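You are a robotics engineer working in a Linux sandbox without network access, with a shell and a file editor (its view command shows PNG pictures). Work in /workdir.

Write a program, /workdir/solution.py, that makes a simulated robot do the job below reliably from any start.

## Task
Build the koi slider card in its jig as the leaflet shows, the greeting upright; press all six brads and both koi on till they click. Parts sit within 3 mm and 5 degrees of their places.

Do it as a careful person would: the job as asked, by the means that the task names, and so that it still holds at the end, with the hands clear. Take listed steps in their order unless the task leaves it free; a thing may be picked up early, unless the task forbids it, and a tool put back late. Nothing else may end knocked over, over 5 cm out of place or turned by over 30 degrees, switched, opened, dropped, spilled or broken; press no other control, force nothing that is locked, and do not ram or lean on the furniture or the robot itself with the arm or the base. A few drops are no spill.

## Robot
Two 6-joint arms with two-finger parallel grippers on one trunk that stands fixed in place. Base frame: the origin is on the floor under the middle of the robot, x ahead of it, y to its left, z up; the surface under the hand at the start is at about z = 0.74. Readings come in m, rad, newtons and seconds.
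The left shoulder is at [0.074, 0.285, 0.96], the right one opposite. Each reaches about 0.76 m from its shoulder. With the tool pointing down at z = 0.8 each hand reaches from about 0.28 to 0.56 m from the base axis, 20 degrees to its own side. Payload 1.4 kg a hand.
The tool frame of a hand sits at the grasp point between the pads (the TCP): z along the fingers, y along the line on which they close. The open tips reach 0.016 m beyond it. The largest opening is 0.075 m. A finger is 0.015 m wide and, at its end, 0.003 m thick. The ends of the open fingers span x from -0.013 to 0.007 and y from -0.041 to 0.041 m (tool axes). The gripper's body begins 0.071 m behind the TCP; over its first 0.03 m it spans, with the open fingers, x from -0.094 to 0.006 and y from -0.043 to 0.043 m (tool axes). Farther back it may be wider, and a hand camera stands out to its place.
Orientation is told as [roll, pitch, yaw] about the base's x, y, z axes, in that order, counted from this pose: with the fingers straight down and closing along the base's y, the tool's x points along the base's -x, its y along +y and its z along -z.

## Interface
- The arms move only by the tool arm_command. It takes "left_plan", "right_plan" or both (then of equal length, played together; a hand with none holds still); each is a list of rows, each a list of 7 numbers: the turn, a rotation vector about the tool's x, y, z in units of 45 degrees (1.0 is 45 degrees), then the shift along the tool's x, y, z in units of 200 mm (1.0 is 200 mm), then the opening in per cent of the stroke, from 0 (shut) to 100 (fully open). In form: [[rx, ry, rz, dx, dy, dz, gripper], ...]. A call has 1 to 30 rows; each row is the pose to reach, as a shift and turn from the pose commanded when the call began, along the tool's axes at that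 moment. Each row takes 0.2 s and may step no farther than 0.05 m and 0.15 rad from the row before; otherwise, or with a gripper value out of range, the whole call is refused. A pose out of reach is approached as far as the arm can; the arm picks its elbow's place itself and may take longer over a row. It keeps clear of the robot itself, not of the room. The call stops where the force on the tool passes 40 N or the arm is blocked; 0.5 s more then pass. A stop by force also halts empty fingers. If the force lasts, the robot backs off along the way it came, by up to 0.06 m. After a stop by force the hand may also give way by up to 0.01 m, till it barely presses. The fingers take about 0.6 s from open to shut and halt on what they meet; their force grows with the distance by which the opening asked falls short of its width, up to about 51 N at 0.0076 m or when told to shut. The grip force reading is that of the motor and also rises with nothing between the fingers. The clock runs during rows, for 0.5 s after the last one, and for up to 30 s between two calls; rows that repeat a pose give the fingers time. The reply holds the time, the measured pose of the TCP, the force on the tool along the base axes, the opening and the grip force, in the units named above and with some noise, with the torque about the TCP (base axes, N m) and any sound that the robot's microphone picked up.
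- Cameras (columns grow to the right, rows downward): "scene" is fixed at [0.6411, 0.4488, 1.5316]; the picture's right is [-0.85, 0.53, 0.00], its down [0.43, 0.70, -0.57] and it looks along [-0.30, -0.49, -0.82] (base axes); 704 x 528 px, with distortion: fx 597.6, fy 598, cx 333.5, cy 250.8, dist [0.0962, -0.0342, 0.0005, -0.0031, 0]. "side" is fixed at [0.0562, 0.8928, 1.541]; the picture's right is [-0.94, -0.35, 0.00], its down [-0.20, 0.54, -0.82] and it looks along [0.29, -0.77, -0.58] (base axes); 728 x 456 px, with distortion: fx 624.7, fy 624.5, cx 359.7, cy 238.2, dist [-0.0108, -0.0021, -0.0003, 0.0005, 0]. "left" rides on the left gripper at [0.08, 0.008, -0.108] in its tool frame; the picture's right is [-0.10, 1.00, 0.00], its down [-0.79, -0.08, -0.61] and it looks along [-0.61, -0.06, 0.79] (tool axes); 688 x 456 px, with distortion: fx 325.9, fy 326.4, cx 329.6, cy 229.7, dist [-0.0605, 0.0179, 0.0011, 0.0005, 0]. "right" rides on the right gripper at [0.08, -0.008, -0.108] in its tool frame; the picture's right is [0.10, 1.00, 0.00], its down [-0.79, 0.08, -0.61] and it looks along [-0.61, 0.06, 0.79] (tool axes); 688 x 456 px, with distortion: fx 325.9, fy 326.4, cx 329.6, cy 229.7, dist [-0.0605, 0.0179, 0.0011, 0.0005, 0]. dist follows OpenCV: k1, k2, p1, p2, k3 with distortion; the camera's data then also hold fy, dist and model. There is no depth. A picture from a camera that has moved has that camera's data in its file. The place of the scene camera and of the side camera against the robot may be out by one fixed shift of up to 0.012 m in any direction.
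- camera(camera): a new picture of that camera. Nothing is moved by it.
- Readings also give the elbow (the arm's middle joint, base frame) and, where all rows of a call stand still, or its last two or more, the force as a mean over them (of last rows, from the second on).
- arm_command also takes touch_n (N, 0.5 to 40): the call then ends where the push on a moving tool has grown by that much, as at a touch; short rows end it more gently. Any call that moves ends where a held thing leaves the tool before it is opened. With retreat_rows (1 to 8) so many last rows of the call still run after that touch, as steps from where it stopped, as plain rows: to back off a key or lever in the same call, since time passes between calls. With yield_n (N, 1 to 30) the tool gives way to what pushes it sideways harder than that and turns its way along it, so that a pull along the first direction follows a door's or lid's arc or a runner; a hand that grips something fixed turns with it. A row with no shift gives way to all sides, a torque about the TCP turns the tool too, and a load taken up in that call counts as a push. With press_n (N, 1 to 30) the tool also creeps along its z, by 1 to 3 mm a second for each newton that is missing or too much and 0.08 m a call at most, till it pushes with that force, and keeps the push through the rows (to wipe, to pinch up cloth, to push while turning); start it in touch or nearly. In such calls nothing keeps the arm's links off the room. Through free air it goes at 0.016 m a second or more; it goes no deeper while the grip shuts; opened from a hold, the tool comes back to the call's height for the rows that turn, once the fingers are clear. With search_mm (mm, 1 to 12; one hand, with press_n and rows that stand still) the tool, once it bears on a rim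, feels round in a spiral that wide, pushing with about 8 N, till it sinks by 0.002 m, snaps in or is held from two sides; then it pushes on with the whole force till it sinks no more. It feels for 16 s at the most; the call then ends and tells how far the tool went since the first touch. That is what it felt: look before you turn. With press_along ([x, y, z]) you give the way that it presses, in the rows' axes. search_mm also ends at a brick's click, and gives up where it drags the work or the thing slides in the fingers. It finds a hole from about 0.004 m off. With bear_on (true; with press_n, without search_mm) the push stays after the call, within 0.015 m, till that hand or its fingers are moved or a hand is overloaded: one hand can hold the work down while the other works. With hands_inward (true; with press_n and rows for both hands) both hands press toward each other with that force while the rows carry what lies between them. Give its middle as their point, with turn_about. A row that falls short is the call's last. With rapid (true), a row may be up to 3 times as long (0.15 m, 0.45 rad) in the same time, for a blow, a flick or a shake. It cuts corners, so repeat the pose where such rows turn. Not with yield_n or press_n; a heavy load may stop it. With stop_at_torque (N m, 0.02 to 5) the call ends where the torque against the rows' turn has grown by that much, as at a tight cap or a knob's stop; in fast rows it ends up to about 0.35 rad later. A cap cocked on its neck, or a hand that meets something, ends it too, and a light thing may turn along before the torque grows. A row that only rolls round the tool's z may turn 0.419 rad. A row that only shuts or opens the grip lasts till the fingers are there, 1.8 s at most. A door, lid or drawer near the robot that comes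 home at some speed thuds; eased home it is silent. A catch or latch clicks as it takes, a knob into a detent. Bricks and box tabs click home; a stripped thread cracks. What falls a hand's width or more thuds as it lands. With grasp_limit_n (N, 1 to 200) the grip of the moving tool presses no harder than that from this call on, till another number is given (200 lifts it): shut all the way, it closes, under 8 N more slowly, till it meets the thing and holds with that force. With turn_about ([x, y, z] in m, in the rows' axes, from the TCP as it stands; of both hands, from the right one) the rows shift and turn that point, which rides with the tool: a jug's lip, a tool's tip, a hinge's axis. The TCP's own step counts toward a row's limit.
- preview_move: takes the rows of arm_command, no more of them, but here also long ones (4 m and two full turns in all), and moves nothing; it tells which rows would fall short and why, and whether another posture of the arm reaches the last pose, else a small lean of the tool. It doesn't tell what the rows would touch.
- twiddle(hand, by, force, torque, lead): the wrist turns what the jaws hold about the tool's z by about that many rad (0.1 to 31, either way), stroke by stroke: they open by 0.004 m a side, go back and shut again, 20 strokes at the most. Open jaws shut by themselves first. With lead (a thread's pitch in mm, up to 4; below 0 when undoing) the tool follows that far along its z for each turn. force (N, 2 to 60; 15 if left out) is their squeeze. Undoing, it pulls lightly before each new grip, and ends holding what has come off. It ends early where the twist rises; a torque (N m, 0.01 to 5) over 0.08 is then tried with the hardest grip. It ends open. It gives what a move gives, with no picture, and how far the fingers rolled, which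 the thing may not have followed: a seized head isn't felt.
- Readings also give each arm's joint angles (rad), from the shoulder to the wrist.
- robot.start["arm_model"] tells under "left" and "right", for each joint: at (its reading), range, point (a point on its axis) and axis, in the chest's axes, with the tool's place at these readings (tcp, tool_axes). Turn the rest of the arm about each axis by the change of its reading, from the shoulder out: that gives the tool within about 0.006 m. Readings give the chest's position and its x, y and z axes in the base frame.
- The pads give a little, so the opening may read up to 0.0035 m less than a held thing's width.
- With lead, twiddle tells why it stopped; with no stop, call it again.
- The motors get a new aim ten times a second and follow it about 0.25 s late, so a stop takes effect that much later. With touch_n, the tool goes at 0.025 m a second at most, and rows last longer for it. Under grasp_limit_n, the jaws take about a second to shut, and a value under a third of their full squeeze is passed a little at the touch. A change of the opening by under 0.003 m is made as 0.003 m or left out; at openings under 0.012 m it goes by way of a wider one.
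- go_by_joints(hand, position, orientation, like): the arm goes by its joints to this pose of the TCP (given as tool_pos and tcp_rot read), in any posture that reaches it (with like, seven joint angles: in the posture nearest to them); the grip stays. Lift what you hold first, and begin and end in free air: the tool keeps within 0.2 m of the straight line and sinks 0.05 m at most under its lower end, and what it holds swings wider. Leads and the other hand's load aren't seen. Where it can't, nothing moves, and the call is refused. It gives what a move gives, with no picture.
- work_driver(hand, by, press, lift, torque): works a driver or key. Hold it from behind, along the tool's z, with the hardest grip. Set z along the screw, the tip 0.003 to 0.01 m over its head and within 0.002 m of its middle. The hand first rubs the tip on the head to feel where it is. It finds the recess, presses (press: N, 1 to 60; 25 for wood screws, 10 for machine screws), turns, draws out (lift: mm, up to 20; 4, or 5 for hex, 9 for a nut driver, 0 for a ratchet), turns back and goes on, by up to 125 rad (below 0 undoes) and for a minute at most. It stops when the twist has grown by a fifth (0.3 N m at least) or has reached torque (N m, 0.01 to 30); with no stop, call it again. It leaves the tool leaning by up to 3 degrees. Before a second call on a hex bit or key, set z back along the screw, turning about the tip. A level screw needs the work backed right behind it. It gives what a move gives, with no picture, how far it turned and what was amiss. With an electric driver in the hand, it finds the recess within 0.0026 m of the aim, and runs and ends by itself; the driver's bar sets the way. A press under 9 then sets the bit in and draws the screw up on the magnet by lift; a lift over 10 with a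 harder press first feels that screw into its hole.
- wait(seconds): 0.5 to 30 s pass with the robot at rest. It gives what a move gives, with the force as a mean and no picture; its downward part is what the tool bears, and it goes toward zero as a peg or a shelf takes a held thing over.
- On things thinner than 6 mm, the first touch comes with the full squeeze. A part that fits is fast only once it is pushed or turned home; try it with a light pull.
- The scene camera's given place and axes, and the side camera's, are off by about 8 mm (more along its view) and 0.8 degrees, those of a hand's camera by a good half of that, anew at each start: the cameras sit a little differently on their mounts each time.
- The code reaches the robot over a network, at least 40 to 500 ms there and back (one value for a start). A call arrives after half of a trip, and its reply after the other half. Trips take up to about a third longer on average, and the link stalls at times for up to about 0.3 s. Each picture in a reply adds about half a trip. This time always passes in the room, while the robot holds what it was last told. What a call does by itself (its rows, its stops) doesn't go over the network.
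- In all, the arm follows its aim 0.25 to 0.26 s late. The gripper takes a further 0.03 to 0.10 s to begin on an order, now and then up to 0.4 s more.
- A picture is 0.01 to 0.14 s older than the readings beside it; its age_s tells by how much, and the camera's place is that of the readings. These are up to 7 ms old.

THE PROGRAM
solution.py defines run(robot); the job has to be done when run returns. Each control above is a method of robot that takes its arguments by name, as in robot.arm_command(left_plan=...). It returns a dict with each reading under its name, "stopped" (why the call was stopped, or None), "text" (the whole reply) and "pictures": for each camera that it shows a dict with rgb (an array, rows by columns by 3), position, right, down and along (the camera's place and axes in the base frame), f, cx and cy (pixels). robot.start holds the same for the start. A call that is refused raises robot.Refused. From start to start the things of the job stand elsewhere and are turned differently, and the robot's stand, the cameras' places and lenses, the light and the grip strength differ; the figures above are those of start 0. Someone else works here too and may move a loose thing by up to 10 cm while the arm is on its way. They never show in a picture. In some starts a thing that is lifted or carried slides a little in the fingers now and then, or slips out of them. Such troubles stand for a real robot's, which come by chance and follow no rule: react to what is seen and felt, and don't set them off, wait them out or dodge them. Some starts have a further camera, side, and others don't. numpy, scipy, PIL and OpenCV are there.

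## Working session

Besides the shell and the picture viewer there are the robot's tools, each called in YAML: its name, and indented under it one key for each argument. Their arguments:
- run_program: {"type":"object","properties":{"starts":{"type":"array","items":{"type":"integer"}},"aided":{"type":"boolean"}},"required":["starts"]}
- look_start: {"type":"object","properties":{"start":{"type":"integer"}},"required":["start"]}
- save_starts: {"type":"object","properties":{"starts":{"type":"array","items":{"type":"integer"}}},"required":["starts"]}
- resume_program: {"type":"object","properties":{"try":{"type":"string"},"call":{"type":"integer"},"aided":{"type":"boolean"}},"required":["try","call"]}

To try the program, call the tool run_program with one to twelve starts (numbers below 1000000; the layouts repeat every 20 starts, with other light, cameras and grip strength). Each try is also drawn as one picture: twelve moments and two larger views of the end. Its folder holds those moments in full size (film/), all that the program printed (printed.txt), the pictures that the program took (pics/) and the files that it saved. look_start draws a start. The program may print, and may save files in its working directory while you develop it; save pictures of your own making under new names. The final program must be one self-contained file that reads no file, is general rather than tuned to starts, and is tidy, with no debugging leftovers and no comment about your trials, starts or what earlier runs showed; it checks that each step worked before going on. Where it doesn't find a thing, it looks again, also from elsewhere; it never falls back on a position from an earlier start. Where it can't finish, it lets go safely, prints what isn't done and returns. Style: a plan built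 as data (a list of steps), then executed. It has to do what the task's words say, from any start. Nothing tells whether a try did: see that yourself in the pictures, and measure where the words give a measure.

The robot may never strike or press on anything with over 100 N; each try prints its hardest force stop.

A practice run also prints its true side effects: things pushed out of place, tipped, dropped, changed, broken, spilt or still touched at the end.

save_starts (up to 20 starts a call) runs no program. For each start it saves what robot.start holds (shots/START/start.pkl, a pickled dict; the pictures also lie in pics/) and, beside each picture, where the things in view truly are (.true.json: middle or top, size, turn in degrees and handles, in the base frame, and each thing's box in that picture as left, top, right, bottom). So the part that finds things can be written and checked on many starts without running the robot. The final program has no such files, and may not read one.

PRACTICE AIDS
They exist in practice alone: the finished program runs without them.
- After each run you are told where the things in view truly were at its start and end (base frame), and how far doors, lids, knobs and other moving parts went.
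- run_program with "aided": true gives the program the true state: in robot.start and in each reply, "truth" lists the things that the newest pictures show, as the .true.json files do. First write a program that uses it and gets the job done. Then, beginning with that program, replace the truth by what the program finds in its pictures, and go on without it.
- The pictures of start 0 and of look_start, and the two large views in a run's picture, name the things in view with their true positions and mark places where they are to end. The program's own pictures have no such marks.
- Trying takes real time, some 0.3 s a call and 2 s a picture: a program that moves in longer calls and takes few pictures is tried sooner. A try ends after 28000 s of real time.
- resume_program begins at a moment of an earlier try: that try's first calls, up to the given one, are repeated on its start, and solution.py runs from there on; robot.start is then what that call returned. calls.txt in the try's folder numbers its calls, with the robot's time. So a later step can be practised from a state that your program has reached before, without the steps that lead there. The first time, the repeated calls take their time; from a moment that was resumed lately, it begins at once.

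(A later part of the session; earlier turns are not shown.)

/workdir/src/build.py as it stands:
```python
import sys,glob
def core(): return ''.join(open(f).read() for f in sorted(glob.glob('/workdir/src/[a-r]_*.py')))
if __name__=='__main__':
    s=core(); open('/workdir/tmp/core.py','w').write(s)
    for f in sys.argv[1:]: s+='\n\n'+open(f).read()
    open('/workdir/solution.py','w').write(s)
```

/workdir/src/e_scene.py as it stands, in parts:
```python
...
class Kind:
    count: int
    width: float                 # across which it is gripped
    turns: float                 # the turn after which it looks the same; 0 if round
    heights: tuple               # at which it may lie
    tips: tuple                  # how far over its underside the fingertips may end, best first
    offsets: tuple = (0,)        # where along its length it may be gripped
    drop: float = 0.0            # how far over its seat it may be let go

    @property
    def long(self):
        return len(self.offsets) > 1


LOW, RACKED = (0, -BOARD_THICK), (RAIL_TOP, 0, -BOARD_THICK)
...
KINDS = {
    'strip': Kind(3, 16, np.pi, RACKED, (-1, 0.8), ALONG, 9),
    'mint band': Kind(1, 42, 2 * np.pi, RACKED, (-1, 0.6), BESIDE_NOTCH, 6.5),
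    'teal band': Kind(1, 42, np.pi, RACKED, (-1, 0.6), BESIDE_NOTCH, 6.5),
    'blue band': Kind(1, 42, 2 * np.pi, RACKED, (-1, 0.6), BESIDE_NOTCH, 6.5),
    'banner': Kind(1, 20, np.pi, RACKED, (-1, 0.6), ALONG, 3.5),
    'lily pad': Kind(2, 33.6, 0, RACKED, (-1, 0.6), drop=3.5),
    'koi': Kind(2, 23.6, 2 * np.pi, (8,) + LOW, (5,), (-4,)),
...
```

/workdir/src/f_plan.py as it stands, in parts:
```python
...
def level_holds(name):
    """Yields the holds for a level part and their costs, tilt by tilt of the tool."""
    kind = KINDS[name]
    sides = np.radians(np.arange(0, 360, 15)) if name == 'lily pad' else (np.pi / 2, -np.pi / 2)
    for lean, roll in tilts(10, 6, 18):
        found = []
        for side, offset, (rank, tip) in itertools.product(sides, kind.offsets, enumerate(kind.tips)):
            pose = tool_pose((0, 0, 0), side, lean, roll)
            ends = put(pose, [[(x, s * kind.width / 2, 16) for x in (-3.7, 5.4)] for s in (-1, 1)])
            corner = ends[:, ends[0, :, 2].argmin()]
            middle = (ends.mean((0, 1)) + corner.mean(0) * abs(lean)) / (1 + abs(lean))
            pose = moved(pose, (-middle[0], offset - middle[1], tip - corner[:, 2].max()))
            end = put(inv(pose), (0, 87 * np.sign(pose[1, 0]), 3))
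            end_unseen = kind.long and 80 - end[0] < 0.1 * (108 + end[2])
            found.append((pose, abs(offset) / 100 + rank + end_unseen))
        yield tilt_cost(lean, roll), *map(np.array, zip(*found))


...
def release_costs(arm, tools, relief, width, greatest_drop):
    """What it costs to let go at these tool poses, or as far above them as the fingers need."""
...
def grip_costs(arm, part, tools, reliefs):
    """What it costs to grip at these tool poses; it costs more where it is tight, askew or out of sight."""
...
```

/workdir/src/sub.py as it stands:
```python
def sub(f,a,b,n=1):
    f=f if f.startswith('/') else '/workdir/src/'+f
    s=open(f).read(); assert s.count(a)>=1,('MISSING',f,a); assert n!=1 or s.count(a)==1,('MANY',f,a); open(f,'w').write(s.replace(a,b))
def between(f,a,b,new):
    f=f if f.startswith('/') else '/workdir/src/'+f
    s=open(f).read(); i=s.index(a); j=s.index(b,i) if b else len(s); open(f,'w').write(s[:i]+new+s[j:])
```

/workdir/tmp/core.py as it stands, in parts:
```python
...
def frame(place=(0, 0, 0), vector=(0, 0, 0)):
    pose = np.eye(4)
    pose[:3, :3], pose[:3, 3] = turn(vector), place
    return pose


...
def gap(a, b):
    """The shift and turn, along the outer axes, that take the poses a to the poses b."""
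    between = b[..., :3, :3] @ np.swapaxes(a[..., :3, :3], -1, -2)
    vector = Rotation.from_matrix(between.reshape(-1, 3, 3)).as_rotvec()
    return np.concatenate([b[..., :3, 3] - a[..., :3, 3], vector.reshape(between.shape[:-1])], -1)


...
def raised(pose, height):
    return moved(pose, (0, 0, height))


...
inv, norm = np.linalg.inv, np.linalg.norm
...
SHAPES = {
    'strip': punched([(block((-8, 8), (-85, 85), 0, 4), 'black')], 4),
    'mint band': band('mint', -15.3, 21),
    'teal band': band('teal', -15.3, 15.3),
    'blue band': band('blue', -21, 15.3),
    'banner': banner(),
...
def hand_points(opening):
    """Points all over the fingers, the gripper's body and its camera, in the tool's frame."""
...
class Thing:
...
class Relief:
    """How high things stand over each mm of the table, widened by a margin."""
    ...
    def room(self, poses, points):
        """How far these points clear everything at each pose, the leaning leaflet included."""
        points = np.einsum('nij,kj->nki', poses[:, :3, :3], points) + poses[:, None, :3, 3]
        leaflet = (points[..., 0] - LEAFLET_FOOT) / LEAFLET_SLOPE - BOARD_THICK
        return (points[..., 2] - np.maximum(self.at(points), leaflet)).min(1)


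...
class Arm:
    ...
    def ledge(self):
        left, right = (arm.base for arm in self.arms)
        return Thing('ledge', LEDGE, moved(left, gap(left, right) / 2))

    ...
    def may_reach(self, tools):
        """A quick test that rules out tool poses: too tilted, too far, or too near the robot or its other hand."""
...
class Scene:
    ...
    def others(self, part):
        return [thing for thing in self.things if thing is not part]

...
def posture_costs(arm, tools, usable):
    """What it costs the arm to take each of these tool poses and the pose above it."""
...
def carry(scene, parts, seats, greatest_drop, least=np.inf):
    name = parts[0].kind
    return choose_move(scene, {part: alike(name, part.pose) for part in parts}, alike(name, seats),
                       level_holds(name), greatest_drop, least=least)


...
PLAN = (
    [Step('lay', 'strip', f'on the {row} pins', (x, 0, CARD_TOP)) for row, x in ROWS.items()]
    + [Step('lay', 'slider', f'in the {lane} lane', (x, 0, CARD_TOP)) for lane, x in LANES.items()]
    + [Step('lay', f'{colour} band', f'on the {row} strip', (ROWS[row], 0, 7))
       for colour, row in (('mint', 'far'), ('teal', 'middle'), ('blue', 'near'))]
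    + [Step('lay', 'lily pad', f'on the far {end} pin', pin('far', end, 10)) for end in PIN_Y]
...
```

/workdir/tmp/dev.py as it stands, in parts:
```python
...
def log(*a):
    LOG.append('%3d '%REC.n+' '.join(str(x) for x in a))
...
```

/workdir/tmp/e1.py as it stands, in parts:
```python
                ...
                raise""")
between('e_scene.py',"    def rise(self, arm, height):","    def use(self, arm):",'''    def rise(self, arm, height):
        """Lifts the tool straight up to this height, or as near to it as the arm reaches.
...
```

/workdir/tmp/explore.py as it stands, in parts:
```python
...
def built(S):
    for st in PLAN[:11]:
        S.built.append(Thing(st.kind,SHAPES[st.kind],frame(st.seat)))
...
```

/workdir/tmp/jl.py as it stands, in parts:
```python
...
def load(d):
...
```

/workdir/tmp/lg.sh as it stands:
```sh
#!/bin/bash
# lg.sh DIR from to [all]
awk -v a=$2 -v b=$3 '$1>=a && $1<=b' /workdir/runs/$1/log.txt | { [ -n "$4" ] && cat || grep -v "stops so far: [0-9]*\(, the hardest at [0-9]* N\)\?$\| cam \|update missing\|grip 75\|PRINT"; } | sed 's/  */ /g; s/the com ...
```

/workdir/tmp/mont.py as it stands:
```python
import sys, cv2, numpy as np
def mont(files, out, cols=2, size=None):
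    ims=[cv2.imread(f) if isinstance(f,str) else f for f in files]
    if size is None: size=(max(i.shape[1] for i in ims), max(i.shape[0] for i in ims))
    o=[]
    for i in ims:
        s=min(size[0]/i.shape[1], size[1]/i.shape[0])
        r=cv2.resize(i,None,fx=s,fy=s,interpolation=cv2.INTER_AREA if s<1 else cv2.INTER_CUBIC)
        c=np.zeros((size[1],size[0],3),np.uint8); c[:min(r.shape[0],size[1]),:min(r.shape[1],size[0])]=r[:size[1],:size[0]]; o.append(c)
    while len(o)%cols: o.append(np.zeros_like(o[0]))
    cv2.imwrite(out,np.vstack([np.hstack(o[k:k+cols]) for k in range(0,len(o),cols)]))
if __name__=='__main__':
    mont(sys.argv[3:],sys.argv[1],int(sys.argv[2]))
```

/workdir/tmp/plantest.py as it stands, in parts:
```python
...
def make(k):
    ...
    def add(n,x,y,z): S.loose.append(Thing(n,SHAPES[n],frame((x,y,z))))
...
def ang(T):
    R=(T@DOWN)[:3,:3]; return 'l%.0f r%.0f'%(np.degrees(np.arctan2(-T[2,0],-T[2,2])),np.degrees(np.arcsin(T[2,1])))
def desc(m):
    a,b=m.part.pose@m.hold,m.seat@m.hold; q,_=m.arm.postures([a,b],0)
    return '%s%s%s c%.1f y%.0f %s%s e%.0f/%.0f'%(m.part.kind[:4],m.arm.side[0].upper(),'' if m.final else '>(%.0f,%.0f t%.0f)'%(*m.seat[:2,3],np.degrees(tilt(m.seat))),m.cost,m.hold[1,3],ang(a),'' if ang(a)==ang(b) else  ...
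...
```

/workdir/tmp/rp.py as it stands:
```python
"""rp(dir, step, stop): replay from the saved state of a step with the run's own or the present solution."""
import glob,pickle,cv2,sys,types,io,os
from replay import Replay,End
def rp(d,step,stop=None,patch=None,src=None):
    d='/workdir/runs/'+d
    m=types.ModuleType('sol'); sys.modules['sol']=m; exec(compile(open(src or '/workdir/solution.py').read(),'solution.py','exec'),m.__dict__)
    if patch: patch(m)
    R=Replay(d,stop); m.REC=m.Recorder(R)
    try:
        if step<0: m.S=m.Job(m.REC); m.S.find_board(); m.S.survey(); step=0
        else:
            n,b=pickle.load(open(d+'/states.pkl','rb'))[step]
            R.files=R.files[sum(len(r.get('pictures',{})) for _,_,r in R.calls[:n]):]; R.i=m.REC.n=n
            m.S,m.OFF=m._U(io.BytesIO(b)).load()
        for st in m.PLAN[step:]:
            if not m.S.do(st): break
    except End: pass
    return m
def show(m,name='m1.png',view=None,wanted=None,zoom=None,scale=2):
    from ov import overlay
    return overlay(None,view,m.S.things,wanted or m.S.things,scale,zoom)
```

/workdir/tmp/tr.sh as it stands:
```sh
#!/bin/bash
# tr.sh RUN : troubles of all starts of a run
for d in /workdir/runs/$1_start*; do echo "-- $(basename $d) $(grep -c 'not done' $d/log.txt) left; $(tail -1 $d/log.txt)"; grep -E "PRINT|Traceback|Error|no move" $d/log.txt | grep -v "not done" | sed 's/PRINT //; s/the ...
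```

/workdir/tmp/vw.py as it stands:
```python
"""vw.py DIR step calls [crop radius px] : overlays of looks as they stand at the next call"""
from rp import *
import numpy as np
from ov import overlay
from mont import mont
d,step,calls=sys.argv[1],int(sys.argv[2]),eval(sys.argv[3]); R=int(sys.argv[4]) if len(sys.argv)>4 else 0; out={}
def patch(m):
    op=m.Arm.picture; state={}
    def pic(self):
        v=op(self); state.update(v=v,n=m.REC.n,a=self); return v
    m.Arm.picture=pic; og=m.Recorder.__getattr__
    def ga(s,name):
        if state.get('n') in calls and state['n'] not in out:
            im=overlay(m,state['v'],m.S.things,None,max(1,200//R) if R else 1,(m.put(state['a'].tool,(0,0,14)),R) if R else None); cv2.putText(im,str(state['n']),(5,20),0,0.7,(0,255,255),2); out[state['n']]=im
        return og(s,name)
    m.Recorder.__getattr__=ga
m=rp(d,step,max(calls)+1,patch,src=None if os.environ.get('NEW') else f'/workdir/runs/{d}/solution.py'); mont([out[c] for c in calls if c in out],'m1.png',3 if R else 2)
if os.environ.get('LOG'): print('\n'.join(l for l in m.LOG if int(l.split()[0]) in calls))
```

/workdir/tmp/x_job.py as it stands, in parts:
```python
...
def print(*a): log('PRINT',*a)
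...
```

run_program:
  starts: [140,141,144,147,148,150,153,155,156,159]
  aided: true

```text
start 140: the program ran to its end; ended at 1537 s after 927 calls; force stops 0; side effects: none; picture: runs/039_start140/film.png
truly, at the start (base frame, m): black spacer strip middle [0.559, -0.3, 0.761], turned -90.0 degrees; black spacer strip middle [0.511, -0.3, 0.761], turned -90.0 degrees; black spacer strip middle [0.463, -0.3, 0.761], turned -90.0 degrees; mint green inked band middle [0.472, 0.19, 0.76], turned -90.0 degrees; teal inked band middle [0.397, 0.19, 0.76], turned -90.0 degrees; blue inked band middle [0.547, 0.19, 0.76], turned -90.0 degrees; greeting banner middle [0.327, 0.19, 0.76], turned -90.0 degrees; lily pad middle [0.327, -0.245, 0.76], turned -90.0 degrees; white slider middle [0.383, -0.036, 0.755], turned -130.0 degrees; lily pad middle [0.327, -0.345, 0.76], turned -90.0 degrees; white slider middle [0.382, 0.015, 0.755], turned 57.0 degrees; orange koi middle [0.397, -0.242, 0.761], turned -90.0 degrees; orange koi middle [0.397, -0.342, 0.761], turned -90.0 degrees; gold brad middle [0.39, -0.174, 0.754], turned -125.0 degrees; gold brad middle [0.598, 0.039, 0.745], turned -145.0 degrees; gold brad middle [0.313, -0.137, 0.754], turned -117.0 degrees
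truly, at the end (base frame, m): black spacer strip middle [0.443, -0.054, 0.754], turned -90.0 degrees; black spacer strip middle [0.488, -0.054, 0.754], turned -90.0 degrees; black spacer strip middle [0.532, -0.054, 0.754], turned -90.0 degrees; mint green inked band middle [0.532, -0.055, 0.757], turned -90.0 degrees; teal inked band middle [0.487, -0.055, 0.757], turned -90.0 degrees; blue inked band middle [0.442, -0.055, 0.757], turned -90.0 degrees; greeting banner middle [0.443, -0.055, 0.76], turned -90.0 degrees; lily pad middle [0.531, 0.019, 0.76], turned -90.0 degrees; white slider middle [0.509, -0.054, 0.758], turned -86.0 degrees; lily pad middle [0.532, -0.128, 0.76], turned -90.0 degrees; white slider middle [0.465, -0.053, 0.758], turned -18.0 degrees; orange koi middle [0.465, -0.051, 0.764], turned -90.0 degrees; orange koi middle [0.509, -0.051, 0.764], turned -90.0 degrees; gold brad middle [0.487, 0.019, 0.765], turned -171.0 degrees; gold brad middle [0.443, -0.129, 0.768], turned 155.0 degrees; gold brad middle [0.531, 0.02, 0.768], turned -86.0 degrees

start 141: the program ran to its end; ended at 1209 s after 886 calls; force stops 0; side effects: none; picture: runs/039_start141/film.png
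truly, at the start (base frame, m): black spacer strip middle [0.559, -0.15, 0.761], turned -90.0 degrees; black spacer strip middle [0.511, -0.15, 0.761], turned -90.0 degrees; black spacer strip middle [0.463, -0.15, 0.761], turned -90.0 degrees; mint green inked band middle [0.472, 0.34, 0.76], turned -90.0 degrees; teal inked band middle [0.397, 0.34, 0.76], turned -90.0 degrees; blue inked band middle [0.547, 0.34, 0.76], turned -90.0 degrees; greeting banner middle [0.327, 0.34, 0.76], turned -90.0 degrees; lily pad middle [0.327, -0.095, 0.76], turned -90.0 degrees; white slider middle [0.437, 0.221, 0.755], turned -16.0 degrees; lily pad middle [0.327, -0.195, 0.76], turned -90.0 degrees; white slider middle [0.373, 0.09, 0.755], turned 66.0 degrees; orange koi middle [0.397, -0.092, 0.761], turned -90.0 degrees; orange koi middle [0.397, -0.192, 0.761], turned -90.0 degrees; gold brad middle [0.288, 0.333, 0.754], turned 72.0 degrees; gold brad middle [0.381, 0.017, 0.754], turned -44.0 degrees; gold brad middle [0.579, 0.181, 0.754], turned -37.0 degrees
truly, at the end (base frame, m): black spacer strip middle [0.443, 0.094, 0.754], turned -90.0 degrees; black spacer strip middle [0.487, 0.095, 0.754], turned -90.0 degrees; black spacer strip middle [0.532, 0.095, 0.754], turned -90.0 degrees; mint green inked band middle [0.532, 0.095, 0.757], turned -90.0 degrees; teal inked band middle [0.488, 0.095, 0.757], turned -90.0 degrees; blue inked band middle [0.443, 0.094, 0.757], turned -90.0 degrees; greeting banner middle [0.443, 0.094, 0.76], turned -90.0 degrees; lily pad middle [0.532, 0.168, 0.76], turned -90.0 degrees; white slider middle [0.511, 0.095, 0.758], turned -91.0 degrees; lily pad middle [0.532, 0.021, 0.76], turned -91.0 degrees; white slider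 middle [0.466, 0.096, 0.758], turned 78.0 degrees; orange koi middle [0.511, 0.097, 0.764], turned -91.0 degrees; orange koi middle [0.466, 0.098, 0.764], turned -90.0 degrees; gold brad middle [0.531, 0.021, 0.768], turned -79.0 degrees; gold brad middle [0.531, 0.169, 0.768], turned -73.0 degrees; gold brad middle [0.487, 0.021, 0.765], turned -67.0 degrees

start 144: the program ran to its end; ended at 1847 s after 965 calls; force stops 0; side effects: none; picture: runs/039_start144/film.png
truly, at the start (base frame, m): black spacer strip middle [0.609, -0.25, 0.761], turned -90.0 degrees; black spacer strip middle [0.561, -0.25, 0.761], turned -90.0 degrees; black spacer strip middle [0.513, -0.25, 0.761], turned -90.0 degrees; mint green inked band middle [0.522, 0.24, 0.76], turned -90.0 degrees; teal inked band middle [0.447, 0.24, 0.76], turned -90.0 degrees; blue inked band middle [0.597, 0.24, 0.76], turned -90.0 degrees; greeting banner middle [0.377, 0.24, 0.76], turned -90.0 degrees; lily pad middle [0.377, -0.195, 0.76], turned -90.0 degrees; white slider middle [0.417, 0.092, 0.755], turned -78.0 degrees; lily pad middle [0.377, -0.295, 0.76], turned -90.0 degrees; white slider middle [0.42, -0.045, 0.755], turned -90.0 degrees; orange koi middle [0.447, -0.192, 0.761], turned -90.0 degrees; orange koi middle [0.447, -0.292, 0.761], turned -90.0 degrees; gold brad middle [0.341, 0.33, 0.754], turned -94.0 degrees; gold brad middle [0.475, -0.141, 0.754], turned -89.0 degrees; gold brad middle [0.61, 0.124, 0.754], turned 113.0 degrees
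truly, at the end (base frame, m): black spacer strip middle [0.494, -0.005, 0.754], turned -90.0 degrees; black spacer strip middle [0.538, -0.005, 0.754], turned -90.0 degrees; black spacer strip middle [0.582, -0.005, 0.754], turned -90.0 degrees; mint green inked band middle [0.582, -0.004, 0.757], turned -90.0 degrees; teal inked band middle [0.538, -0.005, 0.757], turned -90.0 degrees; blue inked band middle [0.493, -0.005, 0.757], turned -90.0 degrees; greeting banner middle [0.493, -0.005, 0.76], turned -90.0 degrees; lily pad middle [0.581, 0.07, 0.76], turned -89.0 degrees; white slider middle [0.561, -0.004, 0.758], turned -95.0 degrees; lily pad middle [0.581, -0.078, 0.76], turned -89.0 degrees; white slider middle [0.516, -0.006, 0.758], turned -60.0 degrees; orange koi middle [0.561, -0.002, 0.764], turned -91.0 degrees; orange koi middle [0.516, -0.004, 0.764], turned -90.0 degrees; gold brad middle [0.581, 0.069, 0.768], turned -65.0 degrees; gold brad middle [0.493, 0.069, 0.768], turned -34.0 degrees; gold brad middle [0.537, 0.069, 0.765], turned 99.0 degrees

start 147: the program ran to its end; ended at 1541 s after 964 calls; force stops 0; side effects: none; picture: runs/039_start147/film.png
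truly, at the start (base frame, m): black spacer strip middle [0.559, -0.25, 0.761], turned -90.0 degrees; black spacer strip middle [0.511, -0.25, 0.761], turned -90.0 degrees; black spacer strip middle [0.463, -0.25, 0.761], turned -90.0 degrees; mint green inked band middle [0.472, 0.24, 0.76], turned -90.0 degrees; teal inked band middle [0.397, 0.24, 0.76], turned -90.0 degrees; blue inked band middle [0.547, 0.24, 0.76], turned -90.0 degrees; greeting banner middle [0.327, 0.24, 0.76], turned -90.0 degrees; lily pad middle [0.327, -0.195, 0.76], turned -90.0 degrees; white slider middle [0.376, -0.004, 0.755], turned -80.0 degrees; lily pad middle [0.327, -0.295, 0.76], turned -90.0 degrees; white slider middle [0.371, 0.116, 0.755], turned 54.0 degrees; orange koi middle [0.397, -0.192, 0.761], turned -90.0 degrees; orange koi middle [0.397, -0.292, 0.761], turned -90.0 degrees; gold brad middle [0.26, 0.156, 0.745], turned 17.0 degrees; gold brad middle [0.265, -0.024, 0.745], turned 124.0 degrees; gold brad middle [0.268, 0.365, 0.745], turned 74.0 degrees
truly, at the end (base frame, m): black spacer strip middle [0.442, -0.004, 0.754], turned -90.0 degrees; black spacer strip middle [0.532, -0.004, 0.754], turned -90.0 degrees; black spacer strip middle [0.488, -0.004, 0.754], turned -90.0 degrees; mint green inked band middle [0.532, -0.004, 0.757], turned -90.0 degrees; teal inked band middle [0.487, -0.005, 0.757], turned -90.0 degrees; blue inked band middle [0.442, -0.004, 0.757], turned -90.0 degrees; greeting banner middle [0.443, -0.004, 0.76], turned -90.0 degrees; lily pad middle [0.532, 0.07, 0.76], turned -90.0 degrees; white slider middle [0.509, -0.006, 0.758], turned -50.0 degrees; lily pad middle [0.531, -0.079, 0.76], turned -89.0 degrees;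 white slider middle [0.466, -0.006, 0.758], turned 141.0 degrees; orange koi middle [0.509, -0.003, 0.764], turned -90.0 degrees; orange koi middle [0.466, -0.004, 0.764], turned -91.0 degrees; gold brad middle [0.443, -0.079, 0.768], turned 119.0 degrees; gold brad middle [0.443, 0.069, 0.768], turned -100.0 degrees; gold brad middle [0.531, 0.069, 0.768], turned -166.0 degrees
solution.py:1647: UserWarning: Gimbal lock detected. Setting third angle to zero since it is not possible to uniquely determine all angles.
  return parts and next_move(self, parts, seat)

start 148: the program ran to its end; ended at 1221 s after 841 calls; force stops 0; side effects: none; picture: runs/039_start148/film.png
truly, at the start (base frame, m): black spacer strip middle [0.609, -0.25, 0.761], turned -90.0 degrees; black spacer strip middle [0.561, -0.25, 0.761], turned -90.0 degrees; black spacer strip middle [0.513, -0.25, 0.761], turned -90.0 degrees; mint green inked band middle [0.522, 0.24, 0.76], turned -90.0 degrees; teal inked band middle [0.447, 0.24, 0.76], turned -90.0 degrees; blue inked band middle [0.597, 0.24, 0.76], turned -90.0 degrees; greeting banner middle [0.377, 0.24, 0.76], turned -90.0 degrees; lily pad middle [0.377, -0.195, 0.76], turned -90.0 degrees; white slider middle [0.42, 0.035, 0.755], turned -90.0 degrees; lily pad middle [0.377, -0.295, 0.76], turned -90.0 degrees; white slider middle [0.435, 0.082, 0.755], turned 39.0 degrees; orange koi middle [0.447, -0.192, 0.761], turned -90.0 degrees; orange koi middle [0.447, -0.292, 0.761], turned -90.0 degrees; gold brad middle [0.372, 0.009, 0.754], turned 165.0 degrees; gold brad middle [0.34, 0.217, 0.754], turned -29.0 degrees; gold brad middle [0.331, -0.104, 0.754], turned 149.0 degrees
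truly, at the end (base frame, m): black spacer strip middle [0.492, -0.005, 0.754], turned -90.0 degrees; black spacer strip middle [0.537, -0.005, 0.754], turned -90.0 degrees; black spacer strip middle [0.581, -0.005, 0.754], turned -90.0 degrees; mint green inked band middle [0.58, -0.005, 0.757], turned -90.0 degrees; teal inked band middle [0.537, -0.006, 0.757], turned -90.0 degrees; blue inked band middle [0.492, -0.006, 0.757], turned -90.0 degrees; greeting banner middle [0.493, -0.006, 0.76], turned -90.0 degrees; lily pad middle [0.581, 0.068, 0.76], turned -91.0 degrees; white slider middle [0.558, -0.005, 0.758], turned -121.0 degrees; lily pad middle [0.58, -0.079, 0.76], turned -91.0 degrees; white slider middle [0.515, -0.005, 0.758], turned 22.0 degrees; orange koi middle [0.515, -0.003, 0.764], turned -91.0 degrees; orange koi middle [0.558, -0.003, 0.764], turned -91.0 degrees; gold brad middle [0.58, 0.069, 0.768], turned 180.0 degrees; gold brad middle [0.536, 0.069, 0.765], turned 136.0 degrees; gold brad middle [0.58, -0.079, 0.768], turned -61.0 degrees

start 150: the program ran to its end; ended at 2369 s after 1446 calls; force stops 0; side effects: none; picture: runs/039_start150/film.png
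truly, at the start (base frame, m): black spacer strip middle [0.609, -0.15, 0.761], turned -90.0 degrees; black spacer strip middle [0.561, -0.15, 0.761], turned -90.0 degrees; black spacer strip middle [0.513, -0.15, 0.761], turned -90.0 degrees; mint green inked band middle [0.522, 0.34, 0.76], turned -90.0 degrees; teal inked band middle [0.447, 0.34, 0.76], turned -90.0 degrees; blue inked band middle [0.597, 0.34, 0.76], turned -90.0 degrees; greeting banner middle [0.377, 0.34, 0.76], turned -90.0 degrees; lily pad middle [0.377, -0.095, 0.76], turned -90.0 degrees; white slider middle [0.471, 0.217, 0.755], turned 87.0 degrees; lily pad middle [0.377, -0.195, 0.76], turned -90.0 degrees; white slider middle [0.424, 0.2, 0.755], turned 141.0 degrees; orange koi middle [0.447, -0.092, 0.761], turned -90.0 degrees; orange koi middle [0.447, -0.192, 0.761], turned -90.0 degrees; gold brad middle [0.312, 0.014, 0.745], turned 26.0 degrees; gold brad middle [0.441, 0.015, 0.754], turned 126.0 degrees; gold brad middle [0.328, 0.3, 0.754], turned 139.0 degrees
truly, at the end (base frame, m): black spacer strip middle [0.494, 0.095, 0.754], turned -90.0 degrees; black spacer strip middle [0.539, 0.094, 0.754], turned -90.0 degrees; black spacer strip middle [0.583, 0.095, 0.754], turned -90.0 degrees; mint green inked band middle [0.582, 0.094, 0.757], turned -90.0 degrees; teal inked band middle [0.538, 0.094, 0.757], turned -90.0 degrees; blue inked band middle [0.493, 0.094, 0.757], turned -90.0 degrees; greeting banner middle [0.493, 0.095, 0.76], turned -90.0 degrees; lily pad middle [0.581, 0.169, 0.76], turned -88.0 degrees; white slider middle [0.517, 0.095, 0.758], turned 180.0 degrees; lily pad middle [0.582, 0.021, 0.76], turned -90.0 degrees; white slider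 middle [0.561, 0.096, 0.758], turned -174.0 degrees; orange koi middle [0.561, 0.098, 0.764], turned -91.0 degrees; orange koi middle [0.517, 0.097, 0.764], turned -91.0 degrees; gold brad middle [0.494, 0.169, 0.768], turned 11.0 degrees; gold brad middle [0.582, 0.021, 0.768], turned 127.0 degrees; gold brad middle [0.538, 0.169, 0.765], turned -131.0 degrees

start 153: the program ran to its end; ended at 1255 s after 887 calls; force stops 0; side effects: none; picture: runs/039_start153/film.png
truly, at the start (base frame, m): black spacer strip middle [0.559, -0.1, 0.761], turned -90.0 degrees; black spacer strip middle [0.511, -0.1, 0.761], turned -90.0 degrees; black spacer strip middle [0.463, -0.1, 0.761], turned -90.0 degrees; mint green inked band middle [0.472, 0.39, 0.76], turned -90.0 degrees; teal inked band middle [0.397, 0.39, 0.76], turned -90.0 degrees; blue inked band middle [0.547, 0.39, 0.76], turned -90.0 degrees; greeting banner middle [0.327, 0.39, 0.76], turned -90.0 degrees; lily pad middle [0.327, -0.045, 0.76], turned -90.0 degrees; white slider middle [0.37, 0.185, 0.755], turned -90.0 degrees; lily pad middle [0.327, -0.145, 0.76], turned -90.0 degrees; white slider middle [0.375, 0.236, 0.755], turned 152.0 degrees; orange koi middle [0.397, -0.042, 0.761], turned -90.0 degrees; orange koi middle [0.397, -0.142, 0.761], turned -90.0 degrees; gold brad middle [0.6, 0.329, 0.745], turned 76.0 degrees; gold brad middle [0.311, 0.035, 0.754], turned -46.0 degrees; gold brad middle [0.358, -0.085, 0.754], turned 174.0 degrees
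truly, at the end (base frame, m): black spacer strip middle [0.488, 0.145, 0.754], turned -90.0 degrees; black spacer strip middle [0.531, 0.144, 0.754], turned -90.0 degrees; mint green inked band middle [0.53, 0.144, 0.757], turned -90.0 degrees; teal inked band middle [0.488, 0.145, 0.757], turned -90.0 degrees; blue inked band middle [0.444, 0.144, 0.757], turned -90.0 degrees; greeting banner middle [0.442, 0.144, 0.76], turned -90.0 degrees; lily pad middle [0.53, 0.218, 0.76], turned -90.0 degrees; white slider middle [0.509, 0.145, 0.758], turned -166.0 degrees; lily pad middle [0.53, 0.07, 0.76], turned -90.0 degrees; white slider middle [0.466, 0.145, 0.758], turned 148.0 degrees; orange koi middle [0.509, 0.147, 0.764], turned -91.0 degrees; orange koi middle [0.466, 0.148, 0.764], turned -91.0 degrees; gold brad middle [0.443, 0.219, 0.768], turned 61.0 degrees; gold brad middle [0.531, 0.219, 0.768], turned 59.0 degrees; gold brad middle [0.487, 0.219, 0.765], turned 128.0 degrees; gold brad middle [0.531, 0.071, 0.768], turned -139.0 degrees

start 155: the program ran to its end; ended at 1340 s after 925 calls; force stops 0; side effects: none; picture: runs/039_start155/film.png
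truly, at the start (base frame, m): black spacer strip middle [0.509, -0.3, 0.761], turned -90.0 degrees; black spacer strip middle [0.461, -0.3, 0.761], turned -90.0 degrees; black spacer strip middle [0.413, -0.3, 0.761], turned -90.0 degrees; mint green inked band middle [0.422, 0.19, 0.76], turned -90.0 degrees; teal inked band middle [0.347, 0.19, 0.76], turned -90.0 degrees; blue inked band middle [0.497, 0.19, 0.76], turned -90.0 degrees; greeting banner middle [0.277, 0.19, 0.76], turned -90.0 degrees; lily pad middle [0.277, -0.245, 0.76], turned -90.0 degrees; white slider middle [0.334, 0.027, 0.755], turned -177.0 degrees; lily pad middle [0.277, -0.345, 0.76], turned -90.0 degrees; white slider middle [0.337, -0.072, 0.755], turned 94.0 degrees; orange koi middle [0.347, -0.242, 0.761], turned -90.0 degrees; orange koi middle [0.347, -0.342, 0.761], turned -90.0 degrees; gold brad middle [0.306, 0.064, 0.754], turned 4.0 degrees; gold brad middle [0.3, -0.014, 0.754], turned 149.0 degrees; gold brad middle [0.211, -0.046, 0.747], turned 91.0 degrees
truly, at the end (base frame, m): black spacer strip middle [0.394, -0.054, 0.754], turned -90.0 degrees; black spacer strip middle [0.438, -0.054, 0.754], turned -90.0 degrees; black spacer strip middle [0.482, -0.054, 0.754], turned -90.0 degrees; mint green inked band middle [0.481, -0.054, 0.757], turned -90.0 degrees; teal inked band middle [0.438, -0.055, 0.757], turned -90.0 degrees; blue inked band middle [0.392, -0.055, 0.757], turned -90.0 degrees; greeting banner middle [0.392, -0.055, 0.76], turned -90.0 degrees; lily pad middle [0.482, -0.128, 0.76], turned -92.0 degrees; white slider middle [0.416, -0.053, 0.758], turned 153.0 degrees; lily pad middle [0.481, 0.02, 0.76], turned -88.0 degrees; white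 slider middle [0.46, -0.054, 0.758], turned 78.0 degrees; orange koi middle [0.46, -0.051, 0.764], turned -90.0 degrees; orange koi middle [0.416, -0.051, 0.764], turned -91.0 degrees; gold brad middle [0.481, 0.019, 0.768], turned -84.0 degrees; gold brad middle [0.437, 0.019, 0.765], turned 59.0 degrees; gold brad middle [0.393, -0.129, 0.768], turned -30.0 degrees

start 156: the program ran to its end; ended at 1182 s after 838 calls; force stops 0; side effects: none; picture: runs/039_start156/film.png
truly, at the start (base frame, m): black spacer strip middle [0.609, -0.2, 0.761], turned -90.0 degrees; black spacer strip middle [0.561, -0.2, 0.761], turned -90.0 degrees; black spacer strip middle [0.513, -0.2, 0.761], turned -90.0 degrees; mint green inked band middle [0.522, 0.29, 0.76], turned -90.0 degrees; teal inked band middle [0.447, 0.29, 0.76], turned -90.0 degrees; blue inked band middle [0.597, 0.29, 0.76], turned -90.0 degrees; greeting banner middle [0.377, 0.29, 0.76], turned -90.0 degrees; lily pad middle [0.377, -0.145, 0.76], turned -90.0 degrees; white slider middle [0.431, 0.137, 0.755], turned 4.0 degrees; lily pad middle [0.377, -0.245, 0.76], turned -90.0 degrees; white slider middle [0.42, 0.005, 0.755], turned -90.0 degrees; orange koi middle [0.447, -0.142, 0.761], turned -90.0 degrees; orange koi middle [0.447, -0.242, 0.761], turned -90.0 degrees; gold brad middle [0.382, 0.008, 0.754], turned 173.0 degrees; gold brad middle [0.428, -0.06, 0.754], turned -145.0 degrees; gold brad middle [0.599, -0.081, 0.754], turned 172.0 degrees
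truly, at the end (base frame, m): black spacer strip middle [0.582, 0.046, 0.754], turned -90.0 degrees; black spacer strip middle [0.493, 0.046, 0.754], turned -90.0 degrees; black spacer strip middle [0.538, 0.045, 0.754], turned -90.0 degrees; mint green inked band middle [0.582, 0.046, 0.757], turned -90.0 degrees; teal inked band middle [0.537, 0.045, 0.757], turned -90.0 degrees; blue inked band middle [0.493, 0.044, 0.757], turned -90.0 degrees; greeting banner middle [0.493, 0.045, 0.76], turned -90.0 degrees; lily pad middle [0.581, 0.12, 0.76], turned -90.0 degrees; white slider middle [0.559, 0.046, 0.758], turned 40.0 degrees; lily pad middle [0.581, -0.028, 0.76], turned -92.0 degrees; white slider middle [0.514, 0.046, 0.758], turned -44.0 degrees; orange koi middle [0.559, 0.049, 0.764], turned -90.0 degrees; orange koi middle [0.514, 0.048, 0.764], turned -90.0 degrees; gold brad middle [0.537, 0.119, 0.765], turned 97.0 degrees; gold brad middle [0.581, -0.029, 0.768], turned -145.0 degrees; gold brad middle [0.493, -0.029, 0.768], turned -171.0 degrees

start 159: the program ran to its end; ended at 1316 s after 939 calls; force stops 0; side effects: none; picture: runs/039_start159/film.png
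truly, at the start (base frame, m): black spacer strip middle [0.559, -0.15, 0.761], turned -90.0 degrees; black spacer strip middle [0.511, -0.15, 0.761], turned -90.0 degrees; black spacer strip middle [0.463, -0.15, 0.761], turned -90.0 degrees; mint green inked band middle [0.472, 0.34, 0.76], turned -90.0 degrees; teal inked band middle [0.397, 0.34, 0.76], turned -90.0 degrees; blue inked band middle [0.547, 0.34, 0.76], turned -90.0 degrees; greeting banner middle [0.327, 0.34, 0.76], turned -90.0 degrees; lily pad middle [0.327, -0.095, 0.76], turned -90.0 degrees; white slider middle [0.378, 0.154, 0.755], turned 34.0 degrees; lily pad middle [0.327, -0.195, 0.76], turned -90.0 degrees; white slider middle [0.392, 0.201, 0.755], turned -176.0 degrees; orange koi middle [0.397, -0.092, 0.761], turned -90.0 degrees; orange koi middle [0.397, -0.192, 0.761], turned -90.0 degrees; gold brad middle [0.284, 0.241, 0.754], turned -124.0 degrees; gold brad middle [0.256, 0.091, 0.745], turned -47.0 degrees; gold brad middle [0.58, 0.048, 0.754], turned -46.0 degrees
truly, at the end (base frame, m): black spacer strip middle [0.443, 0.095, 0.754], turned -90.0 degrees; black spacer strip middle [0.488, 0.095, 0.754], turned -90.0 degrees; black spacer strip middle [0.532, 0.095, 0.754], turned -90.0 degrees; mint green inked band middle [0.532, 0.095, 0.757], turned -90.0 degrees; teal inked band middle [0.487, 0.094, 0.757], turned -90.0 degrees; blue inked band middle [0.442, 0.094, 0.757], turned -90.0 degrees; greeting banner middle [0.442, 0.094, 0.76], turned -90.0 degrees; lily pad middle [0.532, 0.168, 0.76], turned -91.0 degrees; white slider middle [0.464, 0.095, 0.758], turned 103.0 degrees; lily pad middle [0.531, 0.021, 0.76], turned -76.0 degrees; white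 slider middle [0.51, 0.095, 0.758], turned 77.0 degrees; orange koi middle [0.51, 0.097, 0.764], turned -91.0 degrees; orange koi middle [0.464, 0.098, 0.764], turned -91.0 degrees; gold brad middle [0.531, 0.168, 0.768], turned -35.0 degrees; gold brad middle [0.443, 0.02, 0.768], turned 137.0 degrees; gold brad middle [0.443, 0.168, 0.768], turned -31.0 degrees
```

```bash
cd /workdir/tmp; ./tr.sh 039
```

```text
-- 039_start140 0 left; 927 cpu 105 real 1429
-- 039_start141 0 left; 886 cpu 83 real 1161
-- 039_start144 0 left; 965 cpu 133 real 1845
-- 039_start147 0 left; 964 cpu 97 real 1405
488 press brad on the far right pin: the brad is not where it was
-- 039_start148 0 left; 841 cpu 102 real 1183
-- 039_start150 0 left; 1446 cpu 197 real 2155
258 lay mint band on the far strip: the left arm  5 (left hand): the held thing left the tool; 
433 lay mint band on the far strip: the mint band does not go on
455 lay mint band on the far strip: the mint band is not where it was
576 lay blue band on the near strip: something is in the way beside the blue band
767 lay banner on the near pins: the banner is not where it was
1191 press koi on the near slider: the grip on the koi failed
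1203 press koi on the near slider: the koi is not where it was
-- 039_start153 0 left; 887 cpu 95 real 1267
-- 039_start155 0 left; 925 cpu 89 real 1317
-- 039_start156 0 left; 838 cpu 98 real 1197
-- 039_start159 0 left; 939 cpu 92 real 1379
```

```bash
cd /workdir/tmp; cat > t4.py <<'E'
import sys,pickle,numpy as np
d,name=sys.argv[1:3]
st,C=pickle.load(open(f'/workdir/runs/{d}/rec.pkl','rb')); last=None
for i,(n,kw,r) in enumerate(C):
    T=[t for t in r.get('truth') or [] if name in t['name'] and t['centre'][0]>0.45]
    s=sorted((round(t['centre'][1],2),round(t['yaw'])) for t in T)
    for e in s:
        last=last or {}
        if abs(last.get(e[0],999)-e[1])>1: print(i+1,e,end='; '); last[e[0]]=e[1]
print()
E
python3 t4.py 039_start159 lily; grep -E "##### step (8|9|1[0-3])" ../runs/039_start159/log.txt; python3 t4.py 037_start137 lily;  grep -E "##### step (8|9|1[0-3])" ../runs/037_start137/log.txt; grep "=== lily" ../runs/039_start159/log.txt ../runs/037_start137/log.txt | cut -c1-200
```

```text
362 (0.17, -91); 400 (0.02, -77); 
346 ##### step 8 lily pad on the far left pin
383 ##### step 9 lily pad on the far right pin
426 ##### step 10 banner on the near pins
461 ##### step 11 brad on the far left pin
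504 ##### step 12 brad on the far right pin
547 ##### step 13 brad on the middle left pin
348 (0.21, -90); 350 (0.22, -90); 381 (0.07, -99); 
332 ##### step 8 lily pad on the far left pin
365 ##### step 9 lily pad on the far right pin
397 ##### step 10 banner on the near pins
432 ##### step 11 brad on the far left pin
476 ##### step 12 brad on the far right pin
540 ##### step 13 brad on the middle left pin
../runs/039_start159/log.txt:346 === lily pad left at [-160.2 -189.3 10 0 0 0] final cost 0.31 grip [-160.8 -188.1 25.7 0 -10 -60] seat [44 74 10 0 0 0] release [43.4 75.1 25.7 0 -10 -60] 0.5s
../runs/039_start159/log.txt:383 === lily pad right at [-160.2 -290.1 10 0 0 0] final cost 0.88 grip [-165.3 -293.1 25.6 0 -30 30] seat [44 -74 10 0 0 0] release [38.9 -77 25.6 0 -30 30] 1.7s
../runs/037_start137/log.txt:332 === lily pad left at [-160.5 -189.2 10 0 0 0] final cost 0.21 grip [-160.3 -190 25 0 0 -75] seat [44 74 10 0 0 0] release [44.2 73.2 25 0 0 -75] 0.2s
../runs/037_start137/log.txt:365 === lily pad right at [-160.5 -290.3 10 0 0 0] final cost 1.00 grip [-164.6 -294.5 25.6 0 -30 45] seat [44 -74 10 0 0 0] release [39.8 -78.2 25.6 0 -30 45] 1.2s
```

```bash
cd /workdir/tmp; cat > t5.py <<'E'
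import sys,pickle,numpy as np,glob,re
rows=[]
for d in sorted(glob.glob('/workdir/runs/03[179]_start*')):
    try: st,C=pickle.load(open(d+'/rec.pkl','rb'))
    except Exception: continue
    L=open(d+'/log.txt').read().split('\n')
    for k,l in enumerate(L):
        if '=== lily' in l and 'final' in l:
            g=[float(x) for x in re.search(r'grip \[(.*?)\]',l).group(1).split()]
            ys=[];w=None
            for m in L[k+1:]:
                if '===' in m or '#####' in m: break
                a=re.search(r'fit lily.* y(-?\d+) t',m)
                if a: ys.append(int(a.group(1)))
                a=re.search(r'grip 0 width ([\d.]+)',m)
                if a: w=float(a.group(1))
            if len(ys)>3: rows.append((g[5],g[4],ys[-1]-ys[0],w))
import collections
D=collections.defaultdict(list)
for y,l,dy,w in rows: D[round(y/15)*15].append((dy,w))
for y in sorted(D): print(y,D[y])
E
python3 t5.py; ls ../runs/039_start159/pics | head -3; OMP_NUM_THREADS=1 python3 vw.py 039_start159 8 '[348,352]' 70
```

```text
-120 [(1, 32.0)]
-90 [(0, 31.6), (0, 31.3), (-1, 31.5), (0, 31.5), (-1, 31.6), (1, 31.4), (0, 31.3), (0, 31.5), (0, 31.5), (-1, 31.4), (0, 31.4), (0, 31.5)]
-75 [(0, 32.9), (0, 33.0), (1, 33.0), (0, 32.9), (0, 32.9), (1, 32.9), (0, 32.9), (0, 32.9), (0, 33.0), (0, 33.0), (0, 33.0), (1, 33.0)]
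-60 [(1, 32.2), (-1, 32.3), (-1, 32.2), (-1, 32.1)]
-45 [(1, 32.4), (0, 32.5), (1, 32.5), (1, 32.7), (0, 32.4), (0, 32.8), (1, 32.5)]
-30 [(0, 32.7), (0, 32.7), (0, 32.8)]
-15 [(0, 31.9), (4, 31.5), (2, 31.6)]
0 [(0, 33.0), (0, 32.9), (0, 32.9), (0, 33.0)]
15 [(3, 32.3), (-1, 31.6), (-1, 31.6), (-3, 31.4), (1, 31.7), (-1, 31.8), (-2, 31.4)]
30 [(1, 32.9), (0, 32.6), (0, 32.9), (0, 32.7), (0, 32.7), (0, 32.7), (0, 32.8), (1, 32.9), (13, 32.6)]
45 [(0, 32.3), (-1, 32.3), (-8, 31.4), (0, 32.4)]
000_left.json
000_left.png
000_right.jsonTraceback (most recent call last):
  File "/workdir/tmp/vw.py", line 17, in <module>
    m=rp(d,step,max(calls)+1,patch,src=None if os.environ.get('NEW') else f'/workdir/runs/{d}/solution.py'); mont([out[c] for c in calls if c in out],'m1.png',3 if R else 2)
                                                                                                             ~~~~^^^^^^^^^^^^^^^^^^^^^^^^^^^^^^^^^^^^^^^^^^^^^^^^^^^^^^^^^^^^
  File "/workdir/tmp/mont.py", line 4, in mont
    if size is None: size=(max(i.shape[1] for i in ims), max(i.shape[0] for i in ims))
                           ~~~^^^^^^^^^^^^^^^^^^^^^^^^^
ValueError: max() iterable argument is empty
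```

```bash
cd /workdir/tmp; ./lg.sh 039_start159 346 362 | head; 
```

```text
346 fit blue band seen 100 sup 0.76 [-43.5 0.4 7.1 0 0 0.1] mv [0.5 0.4 0.1 -0.3 0 1.5] T [-0.5 -0.4 -0.1] y-90 t0
346 ##### step 8 lily pad on the far left pin
346 === lily pad left at [-160.2 -189.3 10 0 0 0] final cost 0.31 grip [-160.8 -188.1 25.7 0 -10 -60] seat [44 74 10 0 0 0] release [43.4 75.1 25.7 0 
349 fit lily pad seen 127 sup 0.94 [-160 -189.9 10.1 0 0 0] mv [0.2 -0.6 0.1 0 0 0] T [0 -0.1 -0.1] y-90 t0
352 lower left -1.0 calls 3 miss [0.5 0.5 1 3.2 4 0.3] lag 2.7 Fz 0.8
353 fit lily pad seen 127 sup 0.98 [-159.9 -190 10 0 0 0] mv [0.1 -0.1 -0.1 0 0 0] T [-0.1 0 0] y-90 t0
357 lower left -3.5 calls 4 miss [1 -1.2 3.5 0.6 -1.5 -0.4] lag -0.2 Fz 0.1
358 grip 0 width 32.1 force 26.5
359 fit lily pad seen 81 sup 0.88 [-160.5 -190.5 11.2 0 0 0] mv [-0.6 -0.5 0.2 0 0 0] T [-0.5 -0.5 0.8] y-91 t2
```

```bash
cd /workdir/src; cat > /tmp/e3.py <<'E'
from sub import *
sub('f_plan.py',"""    sides = np.radians(np.arange(0, 360, 15)) if name == 'lily pad' else (np.pi / 2, -np.pi / 2)
""","""    sides = np.pi / 2 + np.linspace(0, 2 * np.pi, kind.flats, endpoint=False)
""")
sub('e_scene.py',"""    drop: float = 0.0            # how far over its seat it may be let go
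""","""    drop: float = 0.0            # how far over its seat it may be let go
    flats: int = 2               # how many faces round it the pads can lie on
""")
sub('e_scene.py',"Kind(2, 33.6, 0, RACKED, (-1, 0.6), drop=3.5)","Kind(2, 33, 0, RACKED, (-1, 0.6), drop=3.5, flats=14)")
E
PYTHONPATH=. python3 /tmp/e3.py; python3 build.py; cd ../tmp; cat > t6.py <<'E'
from plantest import *
def feas(S,name,pose,seat,drop):
    part=Thing(name,SHAPES[name],pose); oth=[t for t in S.things if not (t.kind==name and norm(gap(t.pose,pose)[:3])<5)]
    rel=(Relief(oth,1),Relief(oth+[S.arms[0].ledge()],4)); out={}
    for arm in S.arms:
        g=set();p=set();both=[]
        for floor,ways,wc in level_holds(name):
            key=ang(ways[0]); a=grip_costs(arm,part,pose@ways,rel); b=release_costs(arm,seat@ways,rel[0],KINDS[name].width,drop)
            if (a<np.inf).any(): g.add(key)
            if (b<np.inf).any(): p.add((round(b.min(),1),key,round(ways[b.argmin()][1,3])))
            if (a+b<np.inf).any(): both.append((round((a+b).min(),1),key))
        print(' ',arm.side,'pick',len(g),sorted(g)[:6],'\n     seat',len(p),[(float(a),b,c) for a,b,c in sorted(p)[:7]],'\n     both',[(float(a),b) for a,b in sorted(both)[:3]])
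if __name__=='__main__':
  S=make(3); S.built.append(Thing('strip',SHAPES['strip'],frame(PLAN[0].seat)))
  for x in (-24,24):
    print('strip',x); feas(S,'strip',frame((x,-245,10)),frame(PLAN[1].seat),9)
  S=make(6)
  for st in PLAN[:5]: S.built.append(Thing(st.kind,SHAPES[st.kind],frame(st.seat)))
  S.loose=[t for t in S.loose if t.kind not in('strip','slider')]
  print('mint 6'); feas(S,'mint band',frame((-15,246,10)),frame(PLAN[5].seat),6.5)
E
OMP_NUM_THREADS=1 python3 t6.py
```

```text
strip -24
  left pick 0 [] 
     seat 12 [(1.0, 'l-20 r-12', 65), (1.0, 'l-30 r-12', 67), (1.3, 'l-20 r-18', 65), (1.3, 'l40 r12', 68), (1.4, 'l-30 r-18', 67), (1.4, 'l30 r18', 66), (1.6, 'l40 r18', 30)] 
     both []
  right pick 0 [] 
     seat 29 [(0.5, 'l-20 r6', -65), (0.5, 'l-30 r6', -67), (0.8, 'l-0 r12', -61), (0.8, 'l-10 r12', -63), (0.8, 'l-20 r12', -65), (0.9, 'l-10 r6', -63), (0.9, 'l-30 r12', -67)] 
     both []
strip 24
  left pick 0 [] 
     seat 12 [(1.0, 'l-20 r-12', 65), (1.0, 'l-30 r-12', 67), (1.3, 'l-20 r-18', 65), (1.3, 'l40 r12', 68), (1.4, 'l-30 r-18', 67), (1.4, 'l30 r18', 66), (1.6, 'l40 r18', 30)] 
     both []
  right pick 33 ['l-0 r-12', 'l-0 r-18', 'l-0 r12', 'l-0 r18', 'l-10 r-12', 'l-10 r-18'] 
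     seat 29 [(0.5, 'l-20 r6', -65), (0.5, 'l-30 r6', -67), (0.8, 'l-0 r12', -61), (0.8, 'l-10 r12', -63), (0.8, 'l-20 r12', -65), (0.9, 'l-10 r6', -63), (0.9, 'l-30 r12', -67)] 
     both [(1.4, 'l-0 r12'), (1.4, 'l-10 r12'), (1.6, 'l-0 r18')]
mint 6
  left pick 41 ['l-0 r-12', 'l-0 r-6', 'l-0 r0', 'l-0 r12', 'l-0 r6', 'l-10 r-12'] 
     seat 2 [(3.1, 'l40 r12', 68), (3.7, 'l50 r12', -19)] 
     both []
  right pick 0 [] 
     seat 0 [] 
     both []
```

```bash
cd /workdir/tmp; cat > t7.py <<'E'
from t6 import *
S=make(3)
for t in S.loose: print(t.kind,t.pose[:3,3].round(1),np.degrees(Rotation.from_matrix(t.pose[:3,:3]).as_rotvec()).round(0))
part=[t for t in S.loose if t.kind=='strip' and t.pose[0,3]<0][0]; arm=S.arms[1]
rel=Relief(S.others(part),1); pts=np.vstack([hand_points(16+m) for m in (0,8)])
for k,(floor,ways,wc) in enumerate(level_holds('strip')):
    T=part.pose@ways
    if k<6: print(ang(ways[0]),arm.may_reach(T).sum(),(rel.room(T,pts)>0.4).sum(),(posture_costs(arm,T,np.ones(len(T),bool))<9).sum())
E
OMP_NUM_THREADS=1 python3 t7.py
```

```text
mint band [-13.9 245.5  10. ] [ 0.  0. -0.]
teal band [-90.8 245.8  10. ] [0. 0. 0.]
blue band [ 61.2 245.4  10.1] [ 0.  0. -0.]
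banner [-160.4  244.9   10. ] [ 0.  0. -0.]
slider [-117.2  -39.8    0. ] [-0. -0. -0.]
slider [-117.3   39.8   -0. ] [-0.  0.  0.]
brad [101.  -38.7  -2. ] [69. 69. 69.]
brad [-208.1   43.     0. ] [0. 0. 0.]
brad [-190.2   71.     0. ] [0. 0. 0.]
brad [ 97.7 110.    0. ] [0. 0. 0.]
brad [-223.6  -32.1   -9. ] [0. 0. 0.]
brad [-220.8 -104.9   -9. ] [0. 0. 0.]
strip [ -23.8 -245.6   10. ] [-0. -0.  0.]
strip [  24.6 -245.1   10. ] [-0. -0.  0.]
strip [ -24.7 -256.3   14. ] [ 0. -0. -0.]
lily pad [-160.3 -290.8   10. ] [ 0. -0.  0.]
lily pad [-160.3 -190.5   10. ] [ 0. -0. -0.]
koi [ -90.7 -291.1    8. ] [ 0. -0.  1.]
koi [ -90.3 -190.9    8. ] [-0. -0.  0.]
l-0 r0 36 0 36
l-10 r0 36 0 28
l10 r0 36 0 36
l-20 r0 36 0 20
l-30 r0 32 0 14
l-0 r-6 36 0 18
```

```bash
cd /workdir/tmp; cat > t8.py <<'E'
from t6 import *
import core
def best(S,name,pose,seat,drop,label):
    part=Thing(name,SHAPES[name],pose); S.loose=[t for t in S.loose if t.kind!=name]+[part]
    m=carry(S,[part],seat,drop); print(label,m and desc(m),flush=True)
S=make(6)
for st in PLAN[:5]: S.built.append(Thing(st.kind,SHAPES[st.kind],frame(st.seat)))
S.loose=[t for t in S.loose if t.kind not in('strip','slider')]
seat=frame(PLAN[5].seat)
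for t in (4,7,10): best(S,'mint band',frame((-15,246,10)),[raised(seat@frame(vector=(0,np.radians(-t),0)),8*np.radians(t))],6.5,'tilt %d'%t)
ot=core.tilts
core.tilts=lambda a,b,c: ot(5,3,15)
best(S,'mint band',frame((-15,246,10)),[seat],6.5,'fine')
core.tilts=ot
S=make(3)
for st in PLAN[:5]: S.built.append(Thing(st.kind,SHAPES[st.kind],frame(st.seat)))
S.loose=[t for t in S.loose if t.kind not in('strip','slider')]
for p in ((-140,-35,0),(20,-225,10)):
  for t in (0,7,10): best(S,'mint band',frame(p),[raised(seat@frame(vector=(0,np.radians(-t),0)),8*np.radians(t))],6.5,'3 %s tilt %d'%(p,t))
E
OMP_NUM_THREADS=1 python3 t8.py
```

```text
tilt 4 None
tilt 7 None
tilt 10 mintL>(44,-0 t10) c2.9 y64 l20 r6/l20 r16 e89/86
fine None
3 (-140, -35, 0) tilt 0 None
3 (-140, -35, 0) tilt 7 None
3 (-140, -35, 0) tilt 10 None
3 (20, -225, 10) tilt 0 None
3 (20, -225, 10) tilt 7 None
3 (20, -225, 10) tilt 10 None
```

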